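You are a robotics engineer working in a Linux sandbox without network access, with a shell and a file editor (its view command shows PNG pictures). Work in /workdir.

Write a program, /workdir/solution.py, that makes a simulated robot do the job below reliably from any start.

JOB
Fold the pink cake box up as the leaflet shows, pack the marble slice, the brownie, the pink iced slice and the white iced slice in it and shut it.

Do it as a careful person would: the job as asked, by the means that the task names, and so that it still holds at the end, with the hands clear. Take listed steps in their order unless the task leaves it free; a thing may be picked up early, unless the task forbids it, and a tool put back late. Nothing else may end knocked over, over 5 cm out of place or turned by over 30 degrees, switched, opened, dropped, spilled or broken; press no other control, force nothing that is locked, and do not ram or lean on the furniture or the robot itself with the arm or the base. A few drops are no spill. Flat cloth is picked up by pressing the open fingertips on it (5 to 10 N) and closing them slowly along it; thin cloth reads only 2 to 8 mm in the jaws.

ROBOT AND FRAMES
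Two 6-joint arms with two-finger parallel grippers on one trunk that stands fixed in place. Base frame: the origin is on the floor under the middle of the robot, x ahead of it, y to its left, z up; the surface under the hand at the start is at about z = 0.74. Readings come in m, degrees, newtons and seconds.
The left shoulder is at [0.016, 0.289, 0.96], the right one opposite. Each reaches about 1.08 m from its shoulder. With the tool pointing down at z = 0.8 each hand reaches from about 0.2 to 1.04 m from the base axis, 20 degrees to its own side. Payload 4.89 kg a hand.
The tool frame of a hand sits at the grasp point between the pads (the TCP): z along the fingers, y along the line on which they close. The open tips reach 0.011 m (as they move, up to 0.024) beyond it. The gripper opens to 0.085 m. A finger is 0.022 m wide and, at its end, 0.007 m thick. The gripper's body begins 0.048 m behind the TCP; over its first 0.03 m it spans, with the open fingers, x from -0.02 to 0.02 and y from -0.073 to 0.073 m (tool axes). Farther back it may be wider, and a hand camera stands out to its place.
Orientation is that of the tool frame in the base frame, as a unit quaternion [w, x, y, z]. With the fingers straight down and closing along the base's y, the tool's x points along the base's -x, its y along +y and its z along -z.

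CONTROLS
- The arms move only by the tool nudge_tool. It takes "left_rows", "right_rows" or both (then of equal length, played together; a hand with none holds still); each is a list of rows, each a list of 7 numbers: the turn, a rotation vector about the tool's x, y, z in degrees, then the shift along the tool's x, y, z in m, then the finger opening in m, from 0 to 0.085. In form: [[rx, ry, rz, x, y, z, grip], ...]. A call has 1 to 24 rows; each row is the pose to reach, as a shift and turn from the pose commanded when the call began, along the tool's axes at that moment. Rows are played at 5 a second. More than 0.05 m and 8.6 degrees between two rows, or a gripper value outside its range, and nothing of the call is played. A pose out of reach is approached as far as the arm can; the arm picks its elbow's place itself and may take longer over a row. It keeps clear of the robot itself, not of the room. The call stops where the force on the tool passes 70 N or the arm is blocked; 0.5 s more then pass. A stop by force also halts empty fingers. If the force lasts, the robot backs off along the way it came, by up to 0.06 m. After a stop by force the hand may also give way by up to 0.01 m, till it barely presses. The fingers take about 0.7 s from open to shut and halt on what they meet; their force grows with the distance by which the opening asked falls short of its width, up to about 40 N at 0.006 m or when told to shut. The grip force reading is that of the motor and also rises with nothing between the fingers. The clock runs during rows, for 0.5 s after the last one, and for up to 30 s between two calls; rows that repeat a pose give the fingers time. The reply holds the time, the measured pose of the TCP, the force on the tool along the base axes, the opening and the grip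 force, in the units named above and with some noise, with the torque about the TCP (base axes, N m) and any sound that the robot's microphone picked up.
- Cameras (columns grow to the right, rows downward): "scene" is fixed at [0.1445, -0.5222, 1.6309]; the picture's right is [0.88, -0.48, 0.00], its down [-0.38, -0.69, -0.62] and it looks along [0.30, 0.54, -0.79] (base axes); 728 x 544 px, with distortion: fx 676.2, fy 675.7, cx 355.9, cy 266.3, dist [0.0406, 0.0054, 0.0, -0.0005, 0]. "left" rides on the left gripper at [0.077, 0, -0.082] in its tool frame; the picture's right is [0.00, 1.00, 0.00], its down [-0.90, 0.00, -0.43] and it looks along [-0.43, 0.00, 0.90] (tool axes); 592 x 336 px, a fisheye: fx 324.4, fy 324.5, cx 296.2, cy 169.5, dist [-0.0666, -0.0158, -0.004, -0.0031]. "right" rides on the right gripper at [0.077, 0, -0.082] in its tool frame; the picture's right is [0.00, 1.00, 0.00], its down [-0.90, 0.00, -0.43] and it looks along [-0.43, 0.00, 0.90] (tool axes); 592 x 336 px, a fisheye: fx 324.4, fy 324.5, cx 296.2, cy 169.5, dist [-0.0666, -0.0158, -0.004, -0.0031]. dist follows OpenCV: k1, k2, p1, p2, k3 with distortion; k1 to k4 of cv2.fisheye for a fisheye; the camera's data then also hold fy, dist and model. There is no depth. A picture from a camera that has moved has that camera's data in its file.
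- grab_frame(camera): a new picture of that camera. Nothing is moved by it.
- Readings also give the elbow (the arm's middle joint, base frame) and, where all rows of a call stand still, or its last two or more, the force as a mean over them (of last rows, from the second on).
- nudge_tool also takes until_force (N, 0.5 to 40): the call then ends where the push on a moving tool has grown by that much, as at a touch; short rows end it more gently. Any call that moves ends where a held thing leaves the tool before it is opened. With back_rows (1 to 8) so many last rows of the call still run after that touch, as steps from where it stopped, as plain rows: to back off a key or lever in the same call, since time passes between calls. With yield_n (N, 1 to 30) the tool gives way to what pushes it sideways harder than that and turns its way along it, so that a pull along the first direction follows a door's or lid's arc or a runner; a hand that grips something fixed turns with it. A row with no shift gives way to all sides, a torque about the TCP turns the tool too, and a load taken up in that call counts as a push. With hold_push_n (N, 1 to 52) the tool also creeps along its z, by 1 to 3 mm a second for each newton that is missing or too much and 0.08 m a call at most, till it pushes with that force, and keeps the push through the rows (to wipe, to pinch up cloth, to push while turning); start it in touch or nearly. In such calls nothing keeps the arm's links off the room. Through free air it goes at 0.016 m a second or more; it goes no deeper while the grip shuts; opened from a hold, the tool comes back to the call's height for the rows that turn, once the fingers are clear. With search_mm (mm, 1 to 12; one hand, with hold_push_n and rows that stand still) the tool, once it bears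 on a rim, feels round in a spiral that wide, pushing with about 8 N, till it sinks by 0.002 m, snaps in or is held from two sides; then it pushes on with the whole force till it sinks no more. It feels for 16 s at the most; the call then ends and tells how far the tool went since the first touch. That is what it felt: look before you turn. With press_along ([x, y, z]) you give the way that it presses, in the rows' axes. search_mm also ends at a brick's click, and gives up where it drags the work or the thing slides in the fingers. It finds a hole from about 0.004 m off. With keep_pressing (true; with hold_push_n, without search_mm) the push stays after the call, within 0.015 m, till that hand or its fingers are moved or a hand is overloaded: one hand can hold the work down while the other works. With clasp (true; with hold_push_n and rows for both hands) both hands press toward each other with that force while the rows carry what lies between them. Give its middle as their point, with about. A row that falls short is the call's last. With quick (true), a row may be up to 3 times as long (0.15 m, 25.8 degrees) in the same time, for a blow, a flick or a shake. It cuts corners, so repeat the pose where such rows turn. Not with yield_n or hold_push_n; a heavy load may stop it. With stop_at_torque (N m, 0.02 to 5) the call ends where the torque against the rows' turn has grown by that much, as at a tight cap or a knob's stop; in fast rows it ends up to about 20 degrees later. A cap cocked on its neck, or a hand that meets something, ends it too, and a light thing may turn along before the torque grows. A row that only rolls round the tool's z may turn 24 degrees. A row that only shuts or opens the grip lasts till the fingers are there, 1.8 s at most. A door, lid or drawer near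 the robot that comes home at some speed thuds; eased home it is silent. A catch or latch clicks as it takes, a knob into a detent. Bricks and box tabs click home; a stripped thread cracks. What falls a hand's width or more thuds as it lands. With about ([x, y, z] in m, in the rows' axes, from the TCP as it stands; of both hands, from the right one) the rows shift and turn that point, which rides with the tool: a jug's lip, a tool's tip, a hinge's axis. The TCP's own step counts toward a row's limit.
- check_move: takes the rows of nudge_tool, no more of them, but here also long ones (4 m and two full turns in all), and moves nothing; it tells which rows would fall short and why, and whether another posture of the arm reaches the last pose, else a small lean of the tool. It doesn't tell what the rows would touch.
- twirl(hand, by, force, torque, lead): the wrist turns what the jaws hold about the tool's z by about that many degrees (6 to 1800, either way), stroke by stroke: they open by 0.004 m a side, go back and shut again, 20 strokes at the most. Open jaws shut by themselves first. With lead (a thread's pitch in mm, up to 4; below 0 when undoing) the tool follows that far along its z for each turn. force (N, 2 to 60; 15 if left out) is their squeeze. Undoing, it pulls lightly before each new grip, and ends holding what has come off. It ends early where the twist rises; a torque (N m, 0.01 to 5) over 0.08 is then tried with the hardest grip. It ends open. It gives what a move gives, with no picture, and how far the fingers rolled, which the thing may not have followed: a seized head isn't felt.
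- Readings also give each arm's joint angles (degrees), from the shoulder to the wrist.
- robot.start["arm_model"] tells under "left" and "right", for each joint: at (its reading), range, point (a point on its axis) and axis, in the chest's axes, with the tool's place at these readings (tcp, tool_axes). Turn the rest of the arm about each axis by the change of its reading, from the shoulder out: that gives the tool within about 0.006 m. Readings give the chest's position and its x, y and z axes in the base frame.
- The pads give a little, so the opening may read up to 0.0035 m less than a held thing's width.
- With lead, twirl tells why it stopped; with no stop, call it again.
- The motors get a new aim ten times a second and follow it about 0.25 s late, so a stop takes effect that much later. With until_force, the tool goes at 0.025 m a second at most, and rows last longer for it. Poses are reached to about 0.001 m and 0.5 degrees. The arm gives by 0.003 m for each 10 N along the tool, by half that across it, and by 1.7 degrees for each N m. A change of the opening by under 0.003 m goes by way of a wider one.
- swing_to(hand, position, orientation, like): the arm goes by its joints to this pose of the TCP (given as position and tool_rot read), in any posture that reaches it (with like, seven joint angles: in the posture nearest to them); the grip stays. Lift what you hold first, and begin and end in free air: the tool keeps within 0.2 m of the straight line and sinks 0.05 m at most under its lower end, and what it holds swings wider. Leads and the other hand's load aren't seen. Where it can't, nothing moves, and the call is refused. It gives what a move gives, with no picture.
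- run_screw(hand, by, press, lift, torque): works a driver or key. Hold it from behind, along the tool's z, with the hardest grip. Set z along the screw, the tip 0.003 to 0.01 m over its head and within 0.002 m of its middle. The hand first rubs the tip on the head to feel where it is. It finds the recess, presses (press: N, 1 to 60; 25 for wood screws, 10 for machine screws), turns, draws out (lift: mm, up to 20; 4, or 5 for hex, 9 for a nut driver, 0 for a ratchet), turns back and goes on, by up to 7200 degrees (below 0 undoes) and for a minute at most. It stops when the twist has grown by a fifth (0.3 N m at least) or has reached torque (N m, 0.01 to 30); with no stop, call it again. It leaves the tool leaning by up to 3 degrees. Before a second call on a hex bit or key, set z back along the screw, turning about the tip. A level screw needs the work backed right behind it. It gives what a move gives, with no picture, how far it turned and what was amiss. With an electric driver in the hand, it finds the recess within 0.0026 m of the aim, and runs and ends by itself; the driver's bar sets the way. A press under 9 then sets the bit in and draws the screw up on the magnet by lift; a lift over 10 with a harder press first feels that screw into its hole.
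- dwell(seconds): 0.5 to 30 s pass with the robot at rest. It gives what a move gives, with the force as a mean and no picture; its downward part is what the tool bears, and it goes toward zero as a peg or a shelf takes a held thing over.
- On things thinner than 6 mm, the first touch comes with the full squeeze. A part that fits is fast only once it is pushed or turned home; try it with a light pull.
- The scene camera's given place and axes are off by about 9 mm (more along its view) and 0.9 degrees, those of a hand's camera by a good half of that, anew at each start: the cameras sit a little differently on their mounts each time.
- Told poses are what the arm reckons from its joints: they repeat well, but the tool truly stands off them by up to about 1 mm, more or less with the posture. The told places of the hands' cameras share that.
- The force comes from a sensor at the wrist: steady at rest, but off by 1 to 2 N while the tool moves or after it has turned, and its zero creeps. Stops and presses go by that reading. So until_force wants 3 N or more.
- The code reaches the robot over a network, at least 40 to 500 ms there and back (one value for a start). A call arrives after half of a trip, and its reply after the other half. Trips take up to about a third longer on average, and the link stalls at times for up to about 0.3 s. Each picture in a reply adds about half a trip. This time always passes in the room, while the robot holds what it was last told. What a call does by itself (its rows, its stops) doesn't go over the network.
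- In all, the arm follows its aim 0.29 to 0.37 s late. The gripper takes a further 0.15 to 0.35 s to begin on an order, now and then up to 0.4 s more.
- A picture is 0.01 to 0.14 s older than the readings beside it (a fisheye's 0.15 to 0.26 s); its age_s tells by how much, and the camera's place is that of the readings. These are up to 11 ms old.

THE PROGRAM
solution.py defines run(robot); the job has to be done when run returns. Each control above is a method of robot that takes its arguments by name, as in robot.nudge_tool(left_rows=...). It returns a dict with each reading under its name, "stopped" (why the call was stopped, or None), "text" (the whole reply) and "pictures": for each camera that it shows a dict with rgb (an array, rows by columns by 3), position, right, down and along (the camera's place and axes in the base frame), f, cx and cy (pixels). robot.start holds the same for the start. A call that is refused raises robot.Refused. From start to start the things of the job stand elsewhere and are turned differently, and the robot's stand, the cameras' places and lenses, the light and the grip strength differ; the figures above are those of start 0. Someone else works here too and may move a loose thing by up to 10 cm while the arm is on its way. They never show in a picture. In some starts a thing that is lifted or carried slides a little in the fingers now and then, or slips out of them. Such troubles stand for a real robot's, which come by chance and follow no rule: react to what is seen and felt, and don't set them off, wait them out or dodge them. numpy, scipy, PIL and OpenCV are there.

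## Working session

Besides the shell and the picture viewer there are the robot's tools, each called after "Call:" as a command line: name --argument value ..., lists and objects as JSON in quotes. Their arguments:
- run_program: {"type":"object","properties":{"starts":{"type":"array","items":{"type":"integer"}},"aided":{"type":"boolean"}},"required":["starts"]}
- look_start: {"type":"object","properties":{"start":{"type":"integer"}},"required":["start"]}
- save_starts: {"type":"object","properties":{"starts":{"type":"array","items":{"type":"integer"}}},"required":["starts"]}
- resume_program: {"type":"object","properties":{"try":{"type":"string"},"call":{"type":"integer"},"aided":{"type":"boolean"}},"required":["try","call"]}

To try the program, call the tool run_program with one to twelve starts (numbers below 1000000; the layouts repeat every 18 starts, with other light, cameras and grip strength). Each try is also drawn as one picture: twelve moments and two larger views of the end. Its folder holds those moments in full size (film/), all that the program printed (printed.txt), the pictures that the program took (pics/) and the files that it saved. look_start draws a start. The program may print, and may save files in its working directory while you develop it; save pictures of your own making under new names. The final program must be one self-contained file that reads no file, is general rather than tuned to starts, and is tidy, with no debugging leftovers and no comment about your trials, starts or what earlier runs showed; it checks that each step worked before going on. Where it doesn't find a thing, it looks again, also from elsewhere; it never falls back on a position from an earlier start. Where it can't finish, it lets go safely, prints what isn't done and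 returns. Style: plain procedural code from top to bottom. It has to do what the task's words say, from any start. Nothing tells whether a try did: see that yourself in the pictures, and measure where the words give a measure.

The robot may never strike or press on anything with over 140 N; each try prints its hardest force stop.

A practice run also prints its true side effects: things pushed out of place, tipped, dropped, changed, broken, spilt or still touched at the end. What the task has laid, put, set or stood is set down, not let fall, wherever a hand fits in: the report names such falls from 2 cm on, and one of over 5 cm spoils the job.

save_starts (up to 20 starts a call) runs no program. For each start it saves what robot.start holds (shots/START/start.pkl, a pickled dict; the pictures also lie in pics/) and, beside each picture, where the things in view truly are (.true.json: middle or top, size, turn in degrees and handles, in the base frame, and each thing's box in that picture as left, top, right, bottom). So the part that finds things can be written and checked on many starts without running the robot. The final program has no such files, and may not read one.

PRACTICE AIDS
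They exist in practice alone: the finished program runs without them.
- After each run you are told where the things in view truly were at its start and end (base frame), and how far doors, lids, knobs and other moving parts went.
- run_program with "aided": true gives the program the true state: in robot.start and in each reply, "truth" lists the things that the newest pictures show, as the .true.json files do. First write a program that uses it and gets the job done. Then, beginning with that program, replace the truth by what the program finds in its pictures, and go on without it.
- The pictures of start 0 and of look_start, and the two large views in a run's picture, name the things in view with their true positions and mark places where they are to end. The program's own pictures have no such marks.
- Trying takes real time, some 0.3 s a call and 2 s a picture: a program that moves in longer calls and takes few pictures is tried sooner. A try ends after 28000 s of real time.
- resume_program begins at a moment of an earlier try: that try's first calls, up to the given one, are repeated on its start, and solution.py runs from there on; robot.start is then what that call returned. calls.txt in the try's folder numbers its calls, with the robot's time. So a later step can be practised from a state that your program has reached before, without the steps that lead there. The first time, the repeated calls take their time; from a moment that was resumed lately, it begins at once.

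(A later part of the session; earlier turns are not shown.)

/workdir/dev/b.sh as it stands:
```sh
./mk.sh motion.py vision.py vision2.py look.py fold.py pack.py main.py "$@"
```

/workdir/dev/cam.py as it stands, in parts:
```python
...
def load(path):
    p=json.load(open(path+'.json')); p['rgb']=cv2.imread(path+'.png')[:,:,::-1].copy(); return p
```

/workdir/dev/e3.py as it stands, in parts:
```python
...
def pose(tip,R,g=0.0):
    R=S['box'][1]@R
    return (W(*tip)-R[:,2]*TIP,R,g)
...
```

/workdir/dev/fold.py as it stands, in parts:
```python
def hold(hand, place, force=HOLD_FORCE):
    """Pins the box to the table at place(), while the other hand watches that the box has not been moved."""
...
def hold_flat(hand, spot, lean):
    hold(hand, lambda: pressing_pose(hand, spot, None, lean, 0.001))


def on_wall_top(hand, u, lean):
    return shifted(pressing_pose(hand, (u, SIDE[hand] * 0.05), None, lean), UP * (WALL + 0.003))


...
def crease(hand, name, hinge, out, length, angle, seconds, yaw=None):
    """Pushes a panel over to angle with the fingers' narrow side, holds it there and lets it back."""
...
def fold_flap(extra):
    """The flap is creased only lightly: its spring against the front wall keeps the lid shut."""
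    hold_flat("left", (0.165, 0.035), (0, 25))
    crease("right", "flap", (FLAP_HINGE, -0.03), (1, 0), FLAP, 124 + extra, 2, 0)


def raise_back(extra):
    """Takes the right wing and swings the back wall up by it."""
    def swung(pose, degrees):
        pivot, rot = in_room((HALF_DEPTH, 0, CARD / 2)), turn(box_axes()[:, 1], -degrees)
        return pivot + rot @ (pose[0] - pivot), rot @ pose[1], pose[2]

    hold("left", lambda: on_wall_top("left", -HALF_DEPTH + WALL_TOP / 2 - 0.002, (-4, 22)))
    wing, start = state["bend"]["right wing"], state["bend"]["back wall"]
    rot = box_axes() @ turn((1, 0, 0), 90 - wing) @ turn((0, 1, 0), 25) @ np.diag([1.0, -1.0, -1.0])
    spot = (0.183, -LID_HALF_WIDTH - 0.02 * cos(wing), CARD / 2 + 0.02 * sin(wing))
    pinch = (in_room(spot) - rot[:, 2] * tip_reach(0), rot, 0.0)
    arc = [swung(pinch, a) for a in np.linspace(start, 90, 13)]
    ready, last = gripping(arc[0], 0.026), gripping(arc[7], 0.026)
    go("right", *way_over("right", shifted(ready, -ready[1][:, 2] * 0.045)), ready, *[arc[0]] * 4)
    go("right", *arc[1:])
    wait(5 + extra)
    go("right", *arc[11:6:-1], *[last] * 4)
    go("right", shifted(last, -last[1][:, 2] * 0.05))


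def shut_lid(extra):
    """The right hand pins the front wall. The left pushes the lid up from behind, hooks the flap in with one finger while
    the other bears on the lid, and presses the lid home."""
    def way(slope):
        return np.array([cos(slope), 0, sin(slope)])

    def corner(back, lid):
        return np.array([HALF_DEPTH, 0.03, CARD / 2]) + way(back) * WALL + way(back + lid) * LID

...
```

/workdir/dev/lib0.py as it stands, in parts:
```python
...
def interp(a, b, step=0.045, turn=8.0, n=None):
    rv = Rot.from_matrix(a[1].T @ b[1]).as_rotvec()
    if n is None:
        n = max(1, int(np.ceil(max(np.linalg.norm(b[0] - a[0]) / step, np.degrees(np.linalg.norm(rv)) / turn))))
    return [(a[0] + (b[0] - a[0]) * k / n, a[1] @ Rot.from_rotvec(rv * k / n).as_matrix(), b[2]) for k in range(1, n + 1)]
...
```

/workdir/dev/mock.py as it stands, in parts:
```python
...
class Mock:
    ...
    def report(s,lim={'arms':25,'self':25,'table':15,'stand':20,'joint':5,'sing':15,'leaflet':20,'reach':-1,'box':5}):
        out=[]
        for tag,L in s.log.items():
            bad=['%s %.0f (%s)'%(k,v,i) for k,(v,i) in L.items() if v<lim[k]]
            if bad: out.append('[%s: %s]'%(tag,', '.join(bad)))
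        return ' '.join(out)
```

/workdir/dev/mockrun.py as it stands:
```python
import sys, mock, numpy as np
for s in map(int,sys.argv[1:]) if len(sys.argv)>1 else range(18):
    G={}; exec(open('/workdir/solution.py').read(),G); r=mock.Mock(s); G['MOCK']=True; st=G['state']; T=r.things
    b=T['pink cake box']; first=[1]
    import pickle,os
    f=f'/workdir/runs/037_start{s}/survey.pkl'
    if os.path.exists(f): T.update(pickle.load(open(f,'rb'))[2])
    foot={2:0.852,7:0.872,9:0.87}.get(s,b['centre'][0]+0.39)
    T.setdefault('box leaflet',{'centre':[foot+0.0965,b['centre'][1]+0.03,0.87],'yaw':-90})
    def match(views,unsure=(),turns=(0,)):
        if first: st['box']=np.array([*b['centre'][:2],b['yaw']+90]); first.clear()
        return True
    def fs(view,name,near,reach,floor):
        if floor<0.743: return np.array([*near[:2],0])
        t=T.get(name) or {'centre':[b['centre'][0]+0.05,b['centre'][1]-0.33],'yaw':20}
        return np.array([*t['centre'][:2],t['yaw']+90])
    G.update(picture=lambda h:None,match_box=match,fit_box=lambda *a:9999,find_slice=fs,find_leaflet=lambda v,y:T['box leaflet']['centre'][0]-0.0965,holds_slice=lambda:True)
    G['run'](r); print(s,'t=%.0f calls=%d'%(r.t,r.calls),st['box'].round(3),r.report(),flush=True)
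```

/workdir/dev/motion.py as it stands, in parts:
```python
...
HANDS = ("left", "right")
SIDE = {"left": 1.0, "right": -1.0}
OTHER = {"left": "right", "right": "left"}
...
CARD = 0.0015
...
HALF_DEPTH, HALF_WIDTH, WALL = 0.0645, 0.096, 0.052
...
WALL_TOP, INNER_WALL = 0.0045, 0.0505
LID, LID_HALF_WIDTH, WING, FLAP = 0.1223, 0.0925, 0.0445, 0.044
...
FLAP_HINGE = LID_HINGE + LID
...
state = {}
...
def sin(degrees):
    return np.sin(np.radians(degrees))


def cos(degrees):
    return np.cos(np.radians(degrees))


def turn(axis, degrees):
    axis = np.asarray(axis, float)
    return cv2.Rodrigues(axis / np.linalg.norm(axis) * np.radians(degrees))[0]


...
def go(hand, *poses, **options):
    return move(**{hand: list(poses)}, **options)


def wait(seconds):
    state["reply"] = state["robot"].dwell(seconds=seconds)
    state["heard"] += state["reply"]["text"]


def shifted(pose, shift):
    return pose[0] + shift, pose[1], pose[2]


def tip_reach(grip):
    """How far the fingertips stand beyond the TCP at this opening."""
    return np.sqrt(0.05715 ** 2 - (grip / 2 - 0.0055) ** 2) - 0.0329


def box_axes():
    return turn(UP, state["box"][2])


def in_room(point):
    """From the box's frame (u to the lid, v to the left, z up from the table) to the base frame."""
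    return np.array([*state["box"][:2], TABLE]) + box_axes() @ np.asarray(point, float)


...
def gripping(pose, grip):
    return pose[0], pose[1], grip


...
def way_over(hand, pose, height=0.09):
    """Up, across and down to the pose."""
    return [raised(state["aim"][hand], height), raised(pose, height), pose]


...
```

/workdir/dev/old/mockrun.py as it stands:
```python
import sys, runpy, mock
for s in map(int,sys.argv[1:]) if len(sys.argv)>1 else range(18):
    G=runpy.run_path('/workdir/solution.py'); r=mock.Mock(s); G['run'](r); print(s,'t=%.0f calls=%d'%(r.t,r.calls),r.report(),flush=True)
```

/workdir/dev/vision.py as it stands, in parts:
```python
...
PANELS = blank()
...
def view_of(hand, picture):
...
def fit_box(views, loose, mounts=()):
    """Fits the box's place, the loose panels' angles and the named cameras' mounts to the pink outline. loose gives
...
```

```bash
cd /workdir/dev; python3 - <<'E'
s=open('fold.py').read()
s=s.replace('''hold_flat("left", (0.165, 0.035), (0, 25))
    crease("right", "flap", (FLAP_HINGE, -0.03)''','''hold_flat("right", (0.165, -0.035), (0, -25))
    crease("left", "flap", (FLAP_HINGE, 0.03)''')
open('fold.py','w').write(s)
s=open('mockrun.py').read()
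s=s.replace("r.report(),flush","r.report({'arms':15,'self':20,'table':15,'stand':20,'joint':5,'sing':15,'leaflet':15,'reach':-1,'box':5}).replace('[fold_front: arms 2 (link-1-0.005/knob)] [fold_front/press_down: arms 3 (knob/knob)]','').replace('[shut_box/shut_lid: arms 11 (link-1-0.005/link10.005)]',''),flush")
open('mockrun.py','w').write(s)
E
./b.sh dbg.py; (python3 mockrun.py 0 1 2 3 5 6 7 8 9 > /tmp/a.txt & python3 mockrun.py 10 11 12 13 14 15 16 17 > /tmp/b.txt; wait); cat /tmp/a.txt /tmp/b.txt | cut -c1-420
```

```text
0 t=490 calls=221 [0.471 0.14  0.   ]  
1 t=490 calls=221 [0.435 0.157 0.   ]  
FIRST raise_back 143 11 right [0.731 0.053 0.851] [-0.42 -0.06 -0.9 ] [ 0.91 -0.03 -0.42] [  24.   94.    0.    2.   32.   84. -157.]
2 t=490 calls=221 [0.519 0.14  0.   ]  [raise_back: reach -215 (right), table -93 (rightcam), joint 0 (right4)] 
FIRST raise_back 143 11 right [0.728 0.066 0.851] [-0.42 -0.06 -0.9 ] [ 0.91 -0.03 -0.42] [  25.  112.    0.    2.  -66.   83. -156.]
3 t=492 calls=221 [0.516 0.153 0.   ] [inspect: reach -541 (right), self -74 (right), joint 0 (right5)] [hold/press_down: reach -283 (right), joint 0 (right2)]  [raise_back: reach -514 (right), self -8 (right), table -167 (rightbody), stand 12 (right), joint 0 (right2)] [: self -72 (right), joint 0 (right4)] [pack/pick_slice: reach -535 (right), self -73 (right), joint 0 (right4)] [pack/place_slice: reach -313 (right
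5 t=487 calls=221 [0.431 0.183 0.   ]  
6 t=489 calls=221 [0.423 0.153 0.   ]  
FIRST raise_back 143 10 right [0.737 0.052 0.865] [-0.41 -0.02 -0.91] [ 0.9  -0.16 -0.4 ] [  23.   85.    0.    2.   46.   82. -149.]
7 t=491 calls=221 [0.539 0.14  0.   ] [inspect: reach -556 (right), self -74 (right), joint 0 (right5)] [hold/press_down: reach -385 (right), self -16 (right), joint 0 (right5)]  [raise_back: reach -515 (right), self -1 (right), table -168 (rightbody), joint 0 (right4)] [: self -72 (right), joint 0 (right4)] [pack/pick_slice: reach -560 (right), self -74 (right), joint 0 (right4)] [pack/place_slice: reach -549 (right
8 t=494 calls=221 [0.438 0.14  0.   ]  
FIRST raise_back 143 8 right [0.705 0.139 0.892] [-0.36  0.07 -0.93] [ 0.84 -0.42 -0.35] [  28.   87.    0.    2.   47.   77. -128.]
9 t=491 calls=221 [0.537 0.23  0.   ] [inspect: reach -588 (right), self -67 (right), joint 0 (right5)] [hold/press_down: reach -405 (right), joint 0 (right5)]  [raise_back: reach -527 (right), table -168 (rightbody), stand 18 (right), joint 0 (right4)] [: self -66 (right), joint 0 (right5)] [pack/pick_slice: reach -570 (right), self -74 (right), joint 0 (right5)] [pack/place_slice: reach -559 (right), self -74 (righ
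FIRST raise_back 143 9 right [0.713 0.123 0.879] [-0.39  0.03 -0.92] [ 0.88 -0.29 -0.38] [  27.  112.    0.    2.  -33.   78. -137.]
10 t=491 calls=221 [0.531 0.212 0.   ] [inspect: reach -587 (right), self -74 (right), joint 0 (right5)] [hold/press_down: reach -400 (right), self 15 (right), joint 0 (right5)]  [raise_back: reach -524 (right), table -218 (rightbody), stand 16 (right), joint 0 (right2)] [: self -72 (right), joint 0 (right4)] [pack/pick_slice: reach -567 (right), self -74 (right), joint 0 (right4)] [pack/place_slice: reach -556 (righ
11 t=488 calls=221 [0.439 0.181 0.   ]  
12 t=489 calls=221 [0.471 0.14  0.   ]  
FIRST raise_back 143 10 right [0.705 0.09  0.865] [-0.41 -0.02 -0.91] [ 0.9  -0.16 -0.4 ] [  26.   79.    0.    2.   56.   80. -147.]
13 t=491 calls=221 [0.507 0.178 0.   ] [inspect: reach -549 (right), self -74 (right), joint 0 (right5)] [hold/press_down: reach -271 (right), joint 0 (right2)]  [raise_back: reach -516 (right), self -3 (right), table -167 (rightbody), stand 3 (right), joint 0 (right4)] [: self -72 (right), joint 0 (right4)] [pack/pick_slice: reach -536 (right), self -74 (right), joint 0 (right4)] [pack/place_slice: reach -347 (right
14 t=494 calls=221 [0.493 0.14  0.   ]  
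FIRST raise_back 143 11 right [0.698 0.1   0.851] [-0.42 -0.06 -0.9 ] [ 0.91 -0.03 -0.42] [  27.   83.    0.    2.   47.   82. -153.]
15 t=492 calls=221 [0.486 0.187 0.   ]  [raise_back: reach -173 (right), table -15 (rightlink-10.005), joint 0 (right4)] 
16 t=490 calls=221 [0.422 0.14  0.   ]  
FIRST raise_back 143 11 right [0.699 0.083 0.851] [-0.42 -0.06 -0.9 ] [ 0.91 -0.03 -0.42] [  26.   80.    0.    2.   55.   82. -154.]
17 t=490 calls=221 [0.487 0.169 0.   ]  [raise_back: reach -23 (right), joint 0 (right4)] 
```

```bash
cd /workdir/dev; python3 - <<'E'
s=open('fold.py').read()
a=s.index("def raise_back"); b=s.index("def shut_lid")
s=s[:a]+'''def raise_back(extra):
    """Takes a wing and swings the back wall up by it: with the left hand if the box is far out, else with the right."""
    def swung(pose, degrees):
        pivot, rot = in_room((HALF_DEPTH, 0, CARD / 2)), turn(box_axes()[:, 1], -degrees)
        return pivot + rot @ (pose[0] - pivot), rot @ pose[1], pose[2]

    hand = "left" if state["box"][0] > 0.47 else "right"
    s, wing, start = SIDE[hand], state["bend"][hand + " wing"], state["bend"]["back wall"]
    hold(OTHER[hand], lambda: on_wall_top(OTHER[hand], -HALF_DEPTH + WALL_TOP / 2 - 0.002, (-4, -s * 22)))
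    rot = box_axes() @ turn((1, 0, 0), s * (wing - 90)) @ turn((0, 1, 0), 25) @ np.diag([1.0, -1.0, -1.0])
    spot = (0.183, s * (LID_HALF_WIDTH + 0.02 * cos(wing)), CARD / 2 + 0.02 * sin(wing))
    pinch = (in_room(spot) - rot[:, 2] * tip_reach(0), rot, 0.0)
    arc = [swung(pinch, a) for a in np.linspace(start, 90, 13)]
    ready, last = gripping(arc[0], 0.026), gripping(arc[7], 0.026)
    go(hand, *way_over(hand, shifted(ready, -ready[1][:, 2] * 0.045)), ready, *[arc[0]] * 4)
    go(hand, *arc[1:])
    wait(5 + extra)
    go(hand, *arc[11:6:-1], *[last] * 4)
    go(hand, shifted(last, -last[1][:, 2] * 0.05))


'''+s[b:]
open('fold.py','w').write(s)
E
./b.sh dbg.py; (python3 mockrun.py 0 2 3 7 9 > /tmp/a.txt & python3 mockrun.py 10 12 13 15 17 > /tmp/b.txt; wait); cat /tmp/a.txt /tmp/b.txt | cut -c1-420
```

```text
0 t=490 calls=221 [0.471 0.14  0.   ]  [raise_back: joint 2 (left7)] 
2 t=490 calls=221 [0.519 0.14  0.   ]  [raise_back: joint 2 (left7)] 
3 t=492 calls=221 [0.516 0.153 0.   ] [inspect: joint 4 (left7)]  [raise_back: joint 1 (left7)] 
7 t=491 calls=221 [0.539 0.14  0.   ] [inspect: joint 5 (left7)]  [raise_back: joint 1 (left7)] 
FIRST raise_back 143 11 left [0.749 0.317 0.851] [-0.42  0.06 -0.9 ] [ 0.91  0.03 -0.42] [  -1.   50.    0.   58.   83.   94. -175.]
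9 t=491 calls=221 [0.537 0.23  0.   ] [inspect: reach -5 (left), joint 0 (left7)]  [raise_back: reach -5 (left), joint 0 (left7)] 
FIRST raise_back 143 11 left [0.743 0.299 0.851] [-0.42  0.06 -0.9 ] [ 0.91  0.03 -0.42] [   0.   49.    0.   59.   83.   94. -175.]
10 t=491 calls=221 [0.531 0.212 0.   ] [inspect: reach -3 (left), joint 0 (left7)]  [raise_back: reach -3 (left), joint 0 (left7)] 
12 t=489 calls=221 [0.471 0.14  0.   ]  [raise_back: joint 2 (left7)] 
13 t=491 calls=221 [0.507 0.178 0.   ] [inspect: joint 1 (left7)]  [raise_back: joint 0 (left7)] 
15 t=492 calls=221 [0.486 0.187 0.   ] [inspect: joint 0 (left7)]  [raise_back: reach -2 (left), joint 0 (left7)] 
17 t=490 calls=221 [0.487 0.169 0.   ] [inspect: joint 2 (left7)]  [raise_back: joint 0 (left7)] 
```

```bash
cd /workdir/dev; python3 - <<'E'
s=open('fold.py').read()
s=s.replace('''hand = "left" if state["box"][0] > 0.47 else "right"''','hand = "right"').replace("turn((0, 1, 0), 25)","turn((0, 1, 0), np.interp(state['box'][0], (0.43, 0.53), (20, 3)))")
open('fold.py','w').write(s)
E
./b.sh dbg.py; (python3 mockrun.py 0 4 3 7 9 > /tmp/a.txt & python3 mockrun.py 10 12 13 15 16 > /tmp/b.txt; wait); cat /tmp/a.txt /tmp/b.txt | cut -c1-420
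```

```text
0 t=490 calls=221 [0.471 0.14  0.   ]  
4 t=486 calls=221 [0.422 0.173 0.   ]  [raise_back: stand 12 (right)] 
3 t=492 calls=221 [0.516 0.153 0.   ]  [raise_back: table -22 (rightw2), joint 3 (right7)] 
7 t=491 calls=221 [0.539 0.14  0.   ]  [raise_back: reach -1 (right), table -34 (rightw2), joint 0 (right7)] 
9 t=491 calls=221 [0.537 0.23  0.   ]  [raise_back: table -34 (rightw2), joint 0 (right7)] 
10 t=491 calls=221 [0.531 0.212 0.   ]  [raise_back: table -34 (rightw2), joint 0 (right7)] 
12 t=489 calls=221 [0.471 0.14  0.   ]  
13 t=491 calls=221 [0.507 0.178 0.   ]  [raise_back: table -14 (rightw2)] 
15 t=492 calls=221 [0.486 0.187 0.   ]  [raise_back: table 7 (rightw2)] 
16 t=490 calls=221 [0.422 0.14  0.   ]  [raise_back: stand 10 (right)] 
```

```bash
cd /workdir/dev; python3 - <<'E'
s=open('fold.py').read()
s=s.replace('hand = "right"','''hand = "left" if state["box"][0] > 0.465 else "right"''').replace("turn((0, 1, 0), np.interp(state['box'][0], (0.43, 0.53), (20, 3))) @ np.diag([1.0, -1.0, -1.0])","turn((0, 1, 0), 26) @ np.diag([-1.0, 1.0, -1.0])")
open('fold.py','w').write(s)
E
./b.sh dbg.py; (python3 mockrun.py 0 4 3 7 9 11 > /tmp/a.txt & python3 mockrun.py 10 12 13 15 16 5 > /tmp/b.txt; wait); cat /tmp/a.txt /tmp/b.txt | cut -c1-420
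```

```text
0 t=490 calls=221 [0.471 0.14  0.   ]  
4 t=487 calls=221 [0.422 0.173 0.   ]  
3 t=492 calls=221 [0.516 0.153 0.   ]  
7 t=491 calls=221 [0.539 0.14  0.   ]  
9 t=491 calls=221 [0.537 0.23  0.   ]  
11 t=488 calls=221 [0.439 0.181 0.   ]  
10 t=491 calls=221 [0.531 0.212 0.   ]  
12 t=489 calls=221 [0.471 0.14  0.   ]  
13 t=491 calls=221 [0.507 0.178 0.   ]  
15 t=492 calls=221 [0.486 0.187 0.   ]  
16 t=490 calls=221 [0.422 0.14  0.   ]  
5 t=487 calls=221 [0.431 0.183 0.   ]  
```

Call:
run_program --starts '[0,9]' --aided true

```text
start 0: the program ran to its end; ended at 786 s after 406 calls; force stops 1, the hardest at 70 N; side effects: bx tray was pushed out of place; picture: runs/038_start0/film.png
truly, at the start (base frame, m): pink cake box middle [0.409, 0.124, 0.741], turned -104.0 degrees; marble slice middle [0.393, -0.274, 0.755], turned -45.0 degrees; pink cake box inside top [0.41, 0.124, 0.742], turned -104.0 degrees; brownie middle [0.453, -0.333, 0.755], turned -45.0 degrees; pink iced slice middle [0.523, -0.262, 0.755], turned -45.0 degrees; white iced slice middle [0.463, -0.203, 0.755], turned -45.0 degrees; pink cake box lid middle [0.581, 0.08, 0.741], turned to -0.0 degrees (shut 90.0, open 0.0); cake finger tray middle [0.458, -0.268, 0.745], turned -45.0 degrees; pink cake box lid flap middle [0.662, 0.059, 0.741], turned to -0.0 degrees (shut 90.0, open 0.0); pink cake box left lid wing middle [0.612, 0.188, 0.741], turned to 0.0 degrees (shut 90.0, open 0.0); pink cake box back wall middle [0.497, 0.102, 0.741], turned to -0.0 degrees (shut 90.0, open 0.0); pink cake box right lid wing middle [0.556, -0.029, 0.741], turned to 0.0 degrees (shut 90.0, open 0.0); pink cake box left back ear middle [0.527, 0.22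, 0.741], turned to 0.0 degrees (shut 90.0, open 0.0); pink cake box right back ear middle [0.466, -0.016, 0.741], turned to 0.0 degrees (shut 90.0, open 0.0); pink cake box left side middle [0.44, 0.243, 0.741], turned to -0.0 degrees (shut 90.0, open 0.0); box leaflet middle [0.9, 0.09, 0.873], turned -88.0 degrees
truly, at the end (base frame, m): pink cake box middle [0.463, 0.176, 0.741], turned -88.0 degrees; marble slice middle [0.462, 0.232, 0.753], turned -88.0 degrees; pink cake box inside top [0.464, 0.176, 0.742], turned -88.0 degrees; brownie middle [0.464, 0.197, 0.753], turned -88.0 degrees; pink iced slice middle [0.465, 0.156, 0.753], turned -87.0 degrees; white iced slice middle [0.462, 0.038, 0.755], turned -79.0 degrees; pink cake box wall top middle [0.401, 0.174, 0.793], turned to 94.5 degrees (shut 90.0, open 0.0); pink cake box inner wall middle [0.403, 0.174, 0.767], turned to 84.6 degrees (shut 90.0, open 0.0); pink cake box front wall middle [0.398, 0.174, 0.767], turned to 89.5 degrees (shut 90.0, open 0.0); pink cake box right side middle [0.467, 0.08, 0.767], turned to 89.6 degrees (shut 90.0, open 0.0); pink cake box right front ear middle [0.403, 0.107, 0.767], turned to 89.6 degrees (shut 90.0, open 0.0); pink cake box right back ear middle [0.527, 0.11, 0.767], turned to 91.1 degrees (shut 90.0, open 0.0); pink cake box back wall middle [0.548, 0.179, 0.757], turned to 37.9 degrees (shut 90.0, open 0.0); pink cake box left back ear middle [0.523, 0.247, 0.767], turned to 90.2 degrees (shut 90.0, open 0.0); pink cake box left side middle [0.459, 0.272, 0.767], turned to 89.7 degrees (shut 90.0, open 0.0); pink cake box lid middle [0.617, 0.182, 0.81], turned to -1.0 degrees (shut 90.0, open 0.0)
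truly, parts that move: pink cake box lid turns from 90 (shut) to 0 (open) degrees: -0 at the start, -3 to 0.2 on the way, -1 at the end; pink cake box lid flap turns from 90 (shut) to 0 (open) degrees: -0 at the start, -0 to 128.3 on the way, 71.9 at the end; pink cake box left lid wing turns from 90 (shut) to 0 (open) degrees: 0 at the start, -0.1 to 161.2 on the way, 95.3 at the end; pink cake box back wall turns from 90 (shut) to 0 (open) degrees: -0 at the start, -0.9 to 38.2 on the way, 37.9 at the end; pink cake box right lid wing turns from 90 (shut) to 0 (open) degrees: 0 at the start, 0 to 160.3 on the way, 94.1 at the end; pink cake box left back ear turns from 90 (shut) to 0 (open) degrees: 0 at the start, -7.4 to 157.5 on the way, 90.2 at the end; pink cake box right back ear turns from 90 (shut) to 0 (open) degrees: 0 at the start, -10.5 to 159 on the way, 91.1 at the end; pink cake box left side turns from 90 (shut) to 0 (open) degrees: -0 at the start, -0 to 141.3 on the way, 89.7 at the end
Not done: the pink iced slice could not be made out from near

start 9: the program ran to its end; ended at 723 s after 354 calls; force stops 0; side effects: none; picture: runs/038_start9/film.png
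truly, at the start (base frame, m): pink cake box middle [0.443, 0.207, 0.741], turned -77.0 degrees; marble slice middle [0.559, -0.074, 0.755], turned 154.0 degrees; pink cake box inside top [0.444, 0.207, 0.742], turned -77.0 degrees; brownie middle [0.483, -0.038, 0.755], turned 154.0 degrees; pink iced slice middle [0.439, -0.128, 0.755], turned 154.0 degrees; white iced slice middle [0.515, -0.164, 0.755], turned 154.0 degrees; pink cake box back wall middle [0.531, 0.228, 0.741], turned to -0.0 degrees (shut 90.0, open 0.0); pink cake box right back ear middle [0.558, 0.109, 0.741], turned to 0.0 degrees (shut 90.0, open 0.0); pink cake box lid middle [0.616, 0.248, 0.741], turned to -0.0 degrees (shut 90.0, open 0.0); pink cake box right side middle [0.471, 0.088, 0.741], turned to -0.0 degrees (shut 90.0, open 0.0); pink cake box right lid wing middle [0.645, 0.139, 0.741], turned to 0.0 degrees (shut 90.0, open 0.0); pink cake box left back ear middle [0.502, 0.346, 0.741], turned to 0.0 degrees (shut 90.0, open 0.0); cake finger tray middle [0.499, -0.101, 0.745], turned 154.0 degrees; pink cake box front wall middle [0.355, 0.186, 0.741], turned to -0.0 degrees (shut 90.0, open 0.0); pink cake box left side middle [0.415, 0.326, 0.741], turned to -0.0 degrees (shut 90.0, open 0.0); pink cake box left lid wing middle [0.593, 0.358, 0.741], turned to 0.0 degrees (shut 90.0, open 0.0)
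truly, at the end (base frame, m): pink cake box middle [0.527, 0.239, 0.741], turned -90.0 degrees; marble slice middle [0.527, 0.297, 0.753], turned 89.0 degrees; pink cake box inside top [0.528, 0.239, 0.742], turned -90.0 degrees; brownie middle [0.527, 0.257, 0.753], turned 89.0 degrees; pink iced slice middle [0.528, 0.217, 0.753], turned 91.0 degrees; white iced slice middle [0.515, -0.164, 0.755], turned 154.0 degrees; pink cake box wall top middle [0.465, 0.239, 0.793], turned to 95.1 degrees (shut 90.0, open 0.0); pink cake box inner wall middle [0.468, 0.239, 0.767], turned to 84.1 degrees (shut 90.0, open 0.0); pink cake box front wall middle [0.462, 0.239, 0.767], turned to 89.5 degrees (shut 90.0, open 0.0); pink cake box right side middle [0.527, 0.143, 0.767], turned to 89.7 degrees (shut 90.0, open 0.0); pink cake box right front ear middle [0.465, 0.172, 0.767], turned to 89.6 degrees (shut 90.0, open 0.0); pink cake box right back ear middle [0.589, 0.171, 0.767], turned to 91.2 degrees (shut 90.0, open 0.0); pink cake box back wall middle [0.612, 0.239, 0.757], turned to 38.5 degrees (shut 90.0, open 0.0); pink cake box left back ear middle [0.589, 0.307, 0.767], turned to 90.8 degrees (shut 90.0, open 0.0); pink cake box left side middle [0.528, 0.335, 0.767], turned to 89.7 degrees (shut 90.0, open 0.0); pink cake box lid middle [0.681, 0.239, 0.811], turned to -0.6 degrees (shut 90.0, open 0.0)
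truly, parts that move: pink cake box back wall turns from 90 (shut) to 0 (open) degrees: -0 at the start, -1.2 to 38.5 on the way, 38.5 at the end; pink cake box right back ear turns from 90 (shut) to 0 (open) degrees: 0 at the start, -6.9 to 157.7 on the way, 91.2 at the end; pink cake box lid turns from 90 (shut) to 0 (open) degrees: -0 at the start, -3.2 to 0.2 on the way, -0.6 at the end; pink cake box right side turns from 90 (shut) to 0 (open) degrees: -0 at the start, -0.1 to 141.1 on the way, 89.7 at the end; pink cake box right lid wing turns from 90 (shut) to 0 (open) degrees: 0 at the start, 0 to 160.9 on the way, 94.6 at the end; pink cake box left back ear turns from 90 (shut) to 0 (open) degrees: 0 at the start, -13 to 158.4 on the way, 90.8 at the end; pink cake box front wall turns from 90 (shut) to 0 (open) degrees: -0 at the start, -0.2 to 90.6 on the way, 89.5 at the end; pink cake box left side turns from 90 (shut) to 0 (open) degrees: -0 at the start, -0 to 144.1 on the way, 89.7 at the end
Not done: the pink iced slice could not be made out from near
```

```bash
cd /workdir; grep -E "MATCH [2-9]|SAVED|STOP\(" runs/038_start0/log.txt | grep -v "STOP(the force on the tool chang" | cut -c1-260 | head -50; grep -E "cft=|wis=|ms=" runs/038_start0/log.txt | cut -c1-230 | head -30
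```

```text
   MATCH 6 True [472,473] [0.4098,0.1237,-14.6587] true at [-0.8,0.1] 
   MATCH 2 True [481,480] [0.4617,0.1397,-0.9647] true at [2.3,-1.7] 
   SAVED 26
   MATCH 2 True [514,514] [0.462,0.1396,-0.9628] true at [2.0,-1.5] 
   SAVED 30
37 crease/peel t62 STOP(stopped in row 6 (left hand)) L[-0.8,163.6,0.0] g0.0 Fr[-1,-6,29] |
   MATCH 2 True [512,512] [0.4621,0.1402,-0.9859] true at [2.9,-2.2] ls=85(83)
   SAVED 48
55 crease/peel t99 STOP(stopped in row 5 (right hand) Fl[-4,-1,29] R[-0.6,-163.5,0.4] g0.0 |
   MATCH 2 True [526,526] [0.4629,0.1404,-0.9833] true at [2.1,-1.4] ls=85(83) rs=87(84)
   SAVED 66
   MATCH 2 True [554,554] [0.4633,0.1407,-0.9652] true at [2.7,-1.6] ls=86(84) lfe=84(81) lbe=97(91) rs=86(84)
   SAVED 82
   MATCH 2 True [528,526] [0.4637,0.1408,-1.038] true at [3.4,-1.8] ls=86(84) lfe=84(81) lbe=99(91) rs=88(84) rfe=85(79) rbe=92(92)
   SAVED 98
105 roll_front/peel t211 STOP(stopped in row 4 (right hand) Fl[-5,1,30] R[-187.4,1.1,0.7] g0.0 |
   MATCH 2 True [438,541] [0.4642,0.146,-1.8678] true at [2.9,-1.9] fw=5(5) wt=363(5) iw=29(26) ls=86(84) lfe=78(75) lbe=96(90) rs=87(84) rfe=84(78) rbe=93(91)
   SAVED 135
142 roll_front/peel t285 STOP(stopped in row 4 (right hand) Fl[-6,1,29] R[-188.5,-0.4,0.6] g0.0 |
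162 fold_front/press_down t327 STOP(stopped in row 7 (left hand)) L[-58.5,51.5,53.4] g0.0 Fl[4,-1,2] | box=[-3,2,1]/4/t0 bw=-0 fw=90 iw=107 ls=89 rs=89 wt=69
   MATCH 2 True [745,735] [0.4571,0.1495,-0.1606] true at [2.9,-1.5] fw=92(90) wt=18(95) iw=91(84) ls=92(90) lfe=85(90) lbe=99(90) rs=93(90) rfe=84(90) rbe=93(91)
   SAVED 170
177 crease/peel t354 STOP(stopped in row 6 (left hand)) L[195.9,152.3,-0.2] g0.0 Fr[-6,-3,30] |
   MATCH 2 True [777,778] [0.4576,0.1495,-0.3437] true at [2.4,-1.5] fw=92(90) wt=17(95) iw=91(84) ls=92(90) lw=98(95) lfe=85(90) lbe=99(90) rs=93(90) rfe=85(90) rbe=93(91)
   SAVED 188
195 crease/peel t395 STOP(stopped in row 5 (right hand) Fl[-6,-2,31] R[196.2,-151.9,0.4] g0.0 |
   MATCH 2 True [791,791] [0.4582,0.1498,-0.1268] true at [2.8,-1.8] fw=91(90) wt=16(95) iw=90(84) ls=92(90) lw=98(95) lfe=85(90) lbe=100(90) rs=92(90) rw=96(94) rfe=84(90) rbe=94(91)
   SAVED 206
213 crease/peel t435 STOP(stopped in row 9 (left hand)) L[298.1,29.2,-0.3] g0.0 Fr[-6,-4,31] |
   MATCH 2 True [746,749] [0.4582,0.1491,0.2211] true at [2.8,-2.1] fw=92(90) wt=16(95) iw=80(85) flap=71(72) ls=92(90) lw=99(95) lfe=86(90) lbe=96(90) rs=92(90) rw=96(94) rfe=85(90) rbe=93(91)
   SAVED 224
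   MATCH 2 True [739,737] [0.4589,0.1505,-0.1148] true at [3.1,-1.5] fw=92(90) wt=15(95) iw=77(85) bw=38(-0) flap=70(72) ls=92(90) lw=101(95) lfe=85(90) lbe=96(90) rs=92(90) rw=101(94) rfe=85(90) rbe=93(91)
   SAVED 238
251 pack/place_slice t520 STOP(stopped in row 11 (right han) R[2.0,60.5,11.6] g60.5/15N | ms=[2,60,13]/1/t0
270 pack/place_slice t553 STOP(stopped in row 7 (right hand) R[3.2,19.6,26.6] g60.5/18N | brownie=[4,20,18]/0/t2 ms=[3,55,13]/0/t0
293 pack/place_slice t594 STOP(stopped in row 11 (right han) R[2.9,-19.6,12.4] g60.5/15N | pis=[3,-22,14]/1/t0
1 find_things/find_blank t3 L[499.8,239.3,300.3] g85.1 R[450.0,-259.8,279.6] g85.1 | brownie=[453,-333,15]/45/t0 cft=[458,-268,5]/45/t0 ms=[393,-274,15]/45/t0 box=[409,124,1]/-14/t0 pis=[523,-262,15]/45/t0 wis=[463,-203,15]/45/t0
245 pack/pick_slice t508 R[-67.6,-425.6,13.8] g60.5/15N | ms=[-67,-427,16]/45/t0
246 pack/pick_slice t510 R[-68.0,-425.5,45.5] g60.5/15N | ms=[-67,-427,48]/45/t0
247 pack/place_slice t512 R[1.5,-135.3,79.1] g60.5/15N | ms=[2,-136,81]/1/t0
248 pack/place_slice t515 R[1.9,60.4,78.6] g60.5/15N | ms=[2,60,80]/1/t0
249 place_slice/box_stayed pic left | ms=[3,60,80]/1/t0
250 pack/place_slice t517 R[2.2,60.1,39.8] g60.5/15N | ms=[2,59,41]/1/t0
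251 pack/place_slice t520 STOP(stopped in row 11 (right han) R[2.0,60.5,11.6] g60.5/15N | ms=[2,60,13]/1/t0
264 pack/place_slice t545 R[3.4,-135.2,79.1] g60.5/18N | brownie=[4,-134,71]/0/t2 cft=[-26,-204,5]/27/t0 ms=[3,81,13]/2/t0 box=[4,26,1]/2/t0 pis=[37,-220,15]/28/t0 wis=[3,-112,15]/11/t0
270 pack/place_slice t553 STOP(stopped in row 7 (right hand) R[3.2,19.6,26.6] g60.5/18N | brownie=[4,20,18]/0/t2 ms=[3,55,13]/0/t0
```

View /workdir/runs/038_start0/film.png

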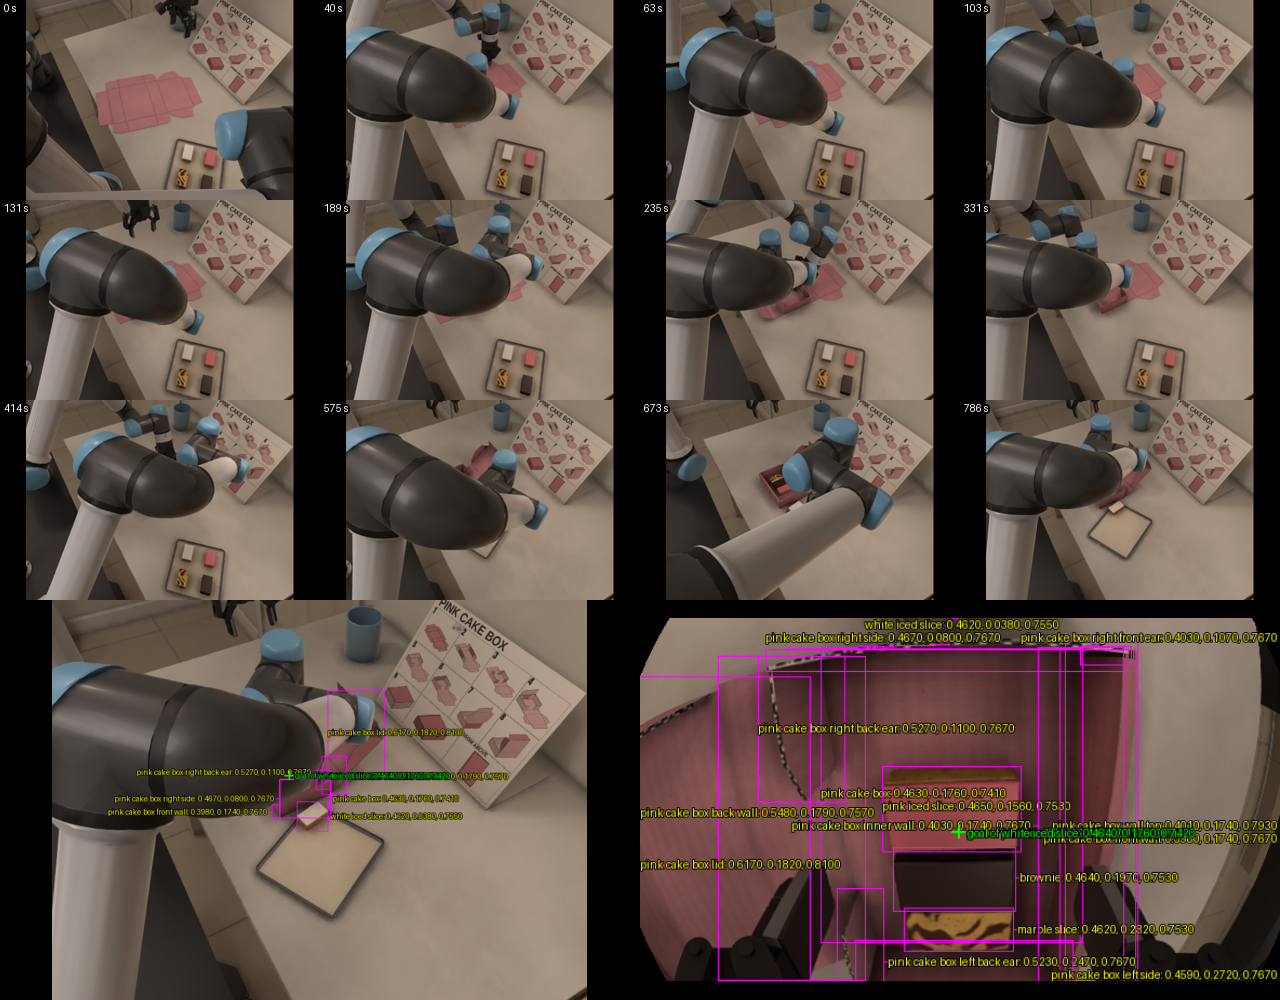

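```bash
cd /workdir; awk '$1==252{p=1} $1==272{p=0} p' runs/038_start0/log.txt | cut -c1-200; echo; awk '$1==103{p=1} $1==131{p=0} p' runs/038_start0/log.txt | cut -c1-170 | sed 's/fold_front\///'
```

```text
252 pack/place_slice t522 R[2.0,60.5,12.9] g65.6 |
253 pack/place_slice t524 R[1.7,60.2,89.9] g65.6 |
254 pack t526 R[2.9,89.6,120.1] g85.1 |
255 pack t527 |
256 pack pic right |
   SLICE marble slice 0.03 [0.458,0.211,0.5] err [-3.2,0.7,-0.5]
257 pack/pick_slice t532 R[-2.9,-489.7,74.6] g85.1 |
258 pack/pick_slice t533 |
259 pack/pick_slice pic right |
   SLICE brownie 0.04 [0.451,-0.334,44.0] err [-2.4,-1.1,-1.0]
260 pack/pick_slice t536 R[-5.7,-485.0,39.5] g80.3 |
261 pack/pick_slice t538 R[-5.9,-485.2,12.3] g80.3 |
262 pack/pick_slice t540 R[-6.1,-485.1,13.8] g60.5/15N | brownie=[-7,-485,17]/45/t0
263 pack/pick_slice t542 R[-6.2,-485.0,45.6] g60.5/18N | brownie=[-6,-485,37]/44/t2
264 pack/place_slice t545 R[3.4,-135.2,79.1] g60.5/18N | brownie=[4,-134,71]/0/t2 cft=[-26,-204,5]/27/t0 ms=[3,81,13]/2/t0 box=[4,26,1]/2/t0 pis=[37,-220,15]/28/t0 wis=[3,-112,15]/11/t0
265 pack/place_slice t547 R[2.5,19.6,78.3] g60.5/18N | brownie=[3,21,70]/0/t2
266 place_slice/box_stayed pic left | brownie=[3,20,70]/0/t2
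   MATCH 1 True [303,303] [0.4609,0.1774,1.5524] true at [2.0,-1.5] 
267 pack/place_slice t549 R[2.8,19.1,78.9] g60.5/19N | brownie=[4,20,70]/0/t2
268 place_slice/box_stayed pic left |
   MATCH 1 True [288,287] [0.4609,0.1775,1.616] true at [2.0,-1.6] 
269 pack/place_slice t551 R[2.8,19.2,39.6] g60.5/18N | brownie=[4,20,31]/0/t2
270 pack/place_slice t553 STOP(stopped in row 7 (right hand) R[3.2,19.6,26.6] g60.5/18N | brownie=[4,20,18]/0/t2 ms=[3,55,13]/0/t0
271 pack/place_slice t555 R[3.3,19.6,28.2] g65.6 | brownie=[4,20,13]/0/t0

103 hold/box_stayed pic right |
   MATCH 1 True [255,255] [0.4634,0.141,-1.0] true at [3.6,-1.9] 
104 roll_front/peel t210 Fl[-6,1,30] R[-186.9,0.2,2.5] g0.0 |
105 roll_front/peel t211 STOP(stopped in row 4 (right hand) Fl[-5,1,30] R[-187.4,1.1,0.7] g0.0 |
106 roll_front/peel t212 Fl[-5,1,30] R[-187.0,0.8,0.5] g0.0 |
107 roll_front/peel t215 Fl[-3,0,30] R[-179.7,0.5,0.3] g0.0 Fr[-8,1,3] |
108 roll_front/peel t217 Fl[-2,0,29] R[-165.2,0.5,36.4] g0.0 Fr[-10,-1,5] | box=[4,-2,1]/1/t0 fw=-0 iw=27 wt=17
109 roll_front/peel t219 Fl[-3,0,29] R[-189.7,-0.0,4.6] g0.0 | fw=0 iw=8 wt=3
110 roll_front t221 Fl[-3,-1,29] R[-188.8,-28.0,2.9] g49.9 |
111 roll_front t223 Fl[-2,-1,29] R[-124.9,-28.2,70.5] g49.6 | fw=17 iw=52 wt=21
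112 roll_front t226 Fl[-2,-1,29] R[-94.0,-27.2,81.6] g49.9 | fw=6 iw=27 wt=5
113 roll_front t229 Fl[-2,-1,29] R[-78.5,-0.5,65.9] g49.9 |
114 roll_front t230 Fl[-2,-1,30] R[-59.3,-0.2,53.0] g49.9 |
115 roll_front t232 Fl[-2,-2,29] R[-53.0,0.1,44.2] g43.5 |
116 roll_front t233 Fl[-2,-1,29] R[-49.9,-0.3,37.1] g36.8 |
117 roll_front t235 Fl[-1,-1,29] R[-51.8,-0.2,31.7] g30.1 |
118 roll_front t237 Fl[-2,-1,29] R[-54.1,-0.2,25.3] g22.7 |
119 roll_front t239 Fl[-2,-1,29] R[-58.4,-0.7,20.1] g14.7 |
120 roll_front t241 Fl[-2,-1,29] R[-62.4,-0.4,17.9] g0.0 |
121 fold_front t244 L[-61.3,50.9,63.0] g0.0 |
122 fold_front t246 R[-62.4,-0.2,17.3] g9.9 |
123 press_down t248 L[-60.0,50.7,48.1] g0.0 Fl[1,-2,29] | box=[3,3,2]/0/t1 bw=-1 fw=1 iw=26 lfe=77 ls=91 rs=84
124 press_down t251 L[-59.4,50.6,48.0] g0.0 Fl[-1,-3,49] | box=[3,3,1]/0/t0 bw=-0 fw=0 ls=92
125 fold_front t253 Fl[0,-3,49] R[-63.1,-0.2,17.6] g0.0 |
126 fold_front t255 Fl[0,-3,49] R[-62.8,-0.4,18.0] g30.1 |
127 fold_front t257 Fl[0,-3,49] R[-63.2,-0.6,17.8] g0.0 |
128 fold_front t259 Fl[0,-3,49] R[-62.9,-0.7,18.1] g30.1 |
129 fold_front t261 Fl[1,-3,49] R[-62.9,0.0,17.9] g0.0 |
130 fold_front t263 Fl[0,-3,49] R[-62.6,-0.9,18.8] g30.1 |
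```

```bash
cd /workdir; awk '$1==159{p=1} $1==167{p=0} p' runs/038_start0/log.txt | cut -c1-170 | sed 's/fold_front\///'; grep -E "MATCH [2-9]" runs/038_start9/log.txt | cut -c1-250 | sed -n '1,3p;7,9p;$p';  grep -E "^1[0-9][0-9] (fold_front|roll)" runs/038_start9/log.txt | cut -c1-170 | sed 's/fold_front\///' | sed -n '6,26p'; ls runs/038_start0/pics | head -30 | tr '\n' ' '
```

```text
159 roll_front t319 Fl[-4,1,29] R[-59.0,-0.5,18.2] g6.4/39N Fr[11,1,3] | iw=127 wt=52
160 fold_front t321 L[-62.5,50.0,63.3] g0.0 Fr[0,-1,5] | box=[0,-2,1]/-0/t0 bw=-0 iw=126 wt=53
161 fold_front t324 R[-63.9,-0.3,18.2] g10.2 | box=[-3,-2,1]/-0/t0 bw=0 iw=129 wt=43
162 press_down t327 STOP(stopped in row 7 (left hand)) L[-58.5,51.5,53.4] g0.0 Fl[4,-1,2] | box=[-3,2,1]/4/t0 bw=-0 fw=90 iw=107 ls=89 rs=89 wt=69
163 press_down t329 L[-57.2,51.3,52.6] g0.0 Fl[-2,-1,50] | bw=0 fw=91 iw=104 lfe=91 rfe=91 wt=73
164 fold_front t331 Fl[-2,0,48] R[-66.5,-0.2,18.5] g6.7/40N Fr[-3,0,-1] | box=[-4,1,1]/3/t0 fw=90 iw=102 lfe=90 rfe=90 wt=79
165 fold_front t333 Fl[2,-3,45] R[-60.9,0.1,18.6] g30.4 <heard: click,click> | fw=91 iw=84 ls=90 rs=90 wt=96
166 fold_front t335 L[-2.6,172.5,105.5] g0.0 | box=[-4,2,1]/3/t0 bw=-0 fw=90 wt=95
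   MATCH 6 True [516,514] [0.4397,0.2089,12.4432] true at [2.8,-2.6] 
   MATCH 2 True [519,519] [0.5293,0.2286,0.7072] true at [1.7,1.4] 
   MATCH 2 True [509,509] [0.5294,0.2284,0.7252] true at [1.6,1.6] 
   MATCH 2 True [527,527] [0.5327,0.2304,0.5621] true at [2.3,1.6] ls=88(85) lfe=85(79) lbe=94(91) rs=86(84) rfe=84(82) rbe=110(92)
   MATCH 2 True [424,545] [0.5329,0.2375,-0.8654] true at [2.0,1.5] fw=8(7) wt=356(3) iw=40(33) ls=88(86) lfe=80(74) lbe=94(91) rs=86(83) rfe=85(82) rbe=111(92)
   MATCH 2 True [734,733] [0.5232,0.2387,0.4968] true at [2.8,1.3] fw=91(90) wt=15(95) iw=91(84) ls=93(90) lfe=84(90) lbe=94(91) rs=92(90) rfe=85(90) rbe=111(91)
   MATCH 2 True [787,787] [0.5247,0.2376,0.7497] true at [2.3,1.4] fw=91(90) wt=17(95) iw=75(84) bw=39(-0) flap=72(73) ls=92(90) lw=101(95) lfe=85(90) lbe=94(91) rs=92(90) rw=100(95) rfe=85(90) rbe=113(91)
109 roll_front/peel t232 Fl[1,1,29] R[-188.6,-0.8,4.3] g0.0 | fw=0 iw=10 wt=0
110 roll_front t233 Fl[1,1,29] R[-190.4,-28.4,2.0] g49.9 |
111 roll_front t236 Fl[1,1,29] R[-126.7,-28.0,69.8] g49.9 | fw=20 iw=55 wt=15
112 roll_front t238 Fl[1,1,29] R[-95.8,-26.6,80.3] g49.9 | fw=40 iw=67 ls=83
113 roll_front t241 Fl[1,1,29] R[-77.5,0.5,66.6] g49.9 | fw=17 iw=34 wt=3
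114 roll_front t242 Fl[1,1,29] R[-58.8,0.3,54.2] g49.9 |
115 roll_front t244 Fl[2,1,29] R[-52.1,0.0,45.7] g43.9 |
116 roll_front t247 Fl[1,1,29] R[-49.7,0.6,38.3] g37.3 |
117 roll_front t248 Fl[1,1,29] R[-51.3,0.6,32.0] g29.9 |
118 roll_front t250 Fl[2,1,30] R[-53.8,0.6,25.4] g23.2 |
119 roll_front t251 Fl[2,1,29] R[-58.1,0.5,21.5] g15.2 |
120 roll_front t254 Fl[2,1,29] R[-61.9,0.3,18.6] g0.0 |
121 fold_front t257 L[-62.0,50.0,60.6] g0.0 |
122 fold_front t260 Fl[0,-1,3] R[-62.3,0.4,19.0] g9.9 |
123 press_down t262 L[-61.2,49.3,43.5] g0.0 Fl[-4,-7,46] | box=[3,8,1]/-3/t0 bw=-0 fw=0 iw=33 lfe=74 ls=92
124 fold_front t265 Fl[-4,-7,49] R[-62.3,-0.3,19.0] g0.0 |
125 fold_front t267 Fl[-5,-8,49] R[-62.0,0.6,19.2] g29.9 |
126 fold_front t270 Fl[-4,-7,49] R[-62.0,-0.0,18.6] g0.0 | lfe=75 rs=83
127 fold_front t272 Fl[-3,-8,49] R[-62.6,0.2,19.1] g29.9 |
128 fold_front t274 Fl[-3,-7,48] R[-62.1,0.0,19.1] g0.0 |
129 fold_front t276 Fl[-3,-8,48] R[-62.2,0.8,19.6] g29.9 |
000_left.json 000_left.png 000_right.json 000_right.png 000_scene.json 000_scene.png 003_left.json 003_left.png 004_right.json 004_right.png 008_right.json 008_right.png 012_left.json 012_left.png 013_right.json 013_right.png 017_left.json 017_left.png 018_right.json 018_right.png 022_left.json 022_left.png 023_right.json 023_right.png 031_left.json 031_left.png 032_right.json 032_right.png 036_left.json 036_left.png 
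```

```bash
cd /workdir/dev; cat > t5.py <<'E'
import pickle,time,sys,cam,glob
exec(open('/workdir/dev/motion.py').read()+open('/workdir/dev/vision.py').read()+open('/workdir/dev/vision2.py').read()+open('/workdir/dev/look.py').read())
for s,box in ((0,[0.409,0.124,-14.4]),(9,[0.443,0.207,13.1])):
    F=sorted(glob.glob(f'/workdir/runs/038_start{s}/pics/*.png'))[6:12]
    V=[view_of(f.split('_')[-1][:-4],cam.load(f[:-4])) for f in F]
    state.update(bend=dict.fromkeys(PANELS, 0.0), mount={hand: np.zeros(6) for hand in HANDS},box=np.array(box),fixed=set())
    for k in range(3):
        n=fit_box(V,{},HANDS); print(s,n,((state['box']-box)*[1000,1000,1]).round(1),*[(state['mount'][h]*1000).round(1) for h in HANDS])
    b=state['box'].copy(); t=''
    for v in V:
        state['box']=b.copy(); n=fit_box([v],{}); t+=' %s %d %s'%(v['hand'][0],n,((state['box']-b)*[1000,1000,1]).round(1))
    print(t)
cv2.imwrite('/workdir/w/a.png',np.vstack([np.hstack([cv2.resize(v['rgb'],None,fx=.6,fy=.6,interpolation=cv2.INTER_AREA) for v in V[i::2]]) for i in (0,1)])[:,:,::-1])
E
python3 t5.py
```

```text
0 1211 [-1.5  2.2 -1.2] [ -5.2   1.    0.2   4.1   1.3 -15.4] [ -4.4  -2.   -7.2   2.8   6.  -16.3]
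0 1213 [-1.5  2.2 -1.2] [ -5.2   1.    0.2   4.1   1.4 -15.6] [ -4.5  -2.   -7.2   2.9   6.  -16.5]
0 1211 [-1.5  2.2 -1.2] [ -5.2   1.    0.2   4.1   1.4 -15.6] [ -4.5  -2.   -7.2   2.9   6.  -16.5]
 l 206 [ 0.1  0.5 -0.1] r 199 [ 2.5 -1.   0. ] l 216 [-0.5  0.4  0. ] r 187 [ 0.2 -0.5 -0. ] l 238 [-0.5 -0.   0. ] r 265 [-0.1  0.1  0. ]
9 1160 [-2.2 -1.6  1. ] [-5.3 -2.2  5.  -6.6  1.1 13.5] [-0.7 -1.3  4.3 -9.3 -6.2 26.7]
9 1163 [-2.2 -1.6  1.1] [-5.3 -2.2  5.  -6.7  1.2 13.6] [-0.6 -1.3  4.3 -9.3 -6.4 26.9]
9 1159 [-2.2 -1.6  1.1] [-5.3 -2.2  5.  -6.7  1.2 13.6] [-0.6 -1.3  4.3 -9.3 -6.3 26.9]
 l 203 [4.1 1.3 0.1] r 200 [ 0.  -0.3  0.1] l 191 [-0.2  0.4  0.1] r 220 [-0.6 -0.4 -0.1] l 228 [ 0.1 -0.2 -0. ] r 255 [-0.   0.1 -0. ]
```

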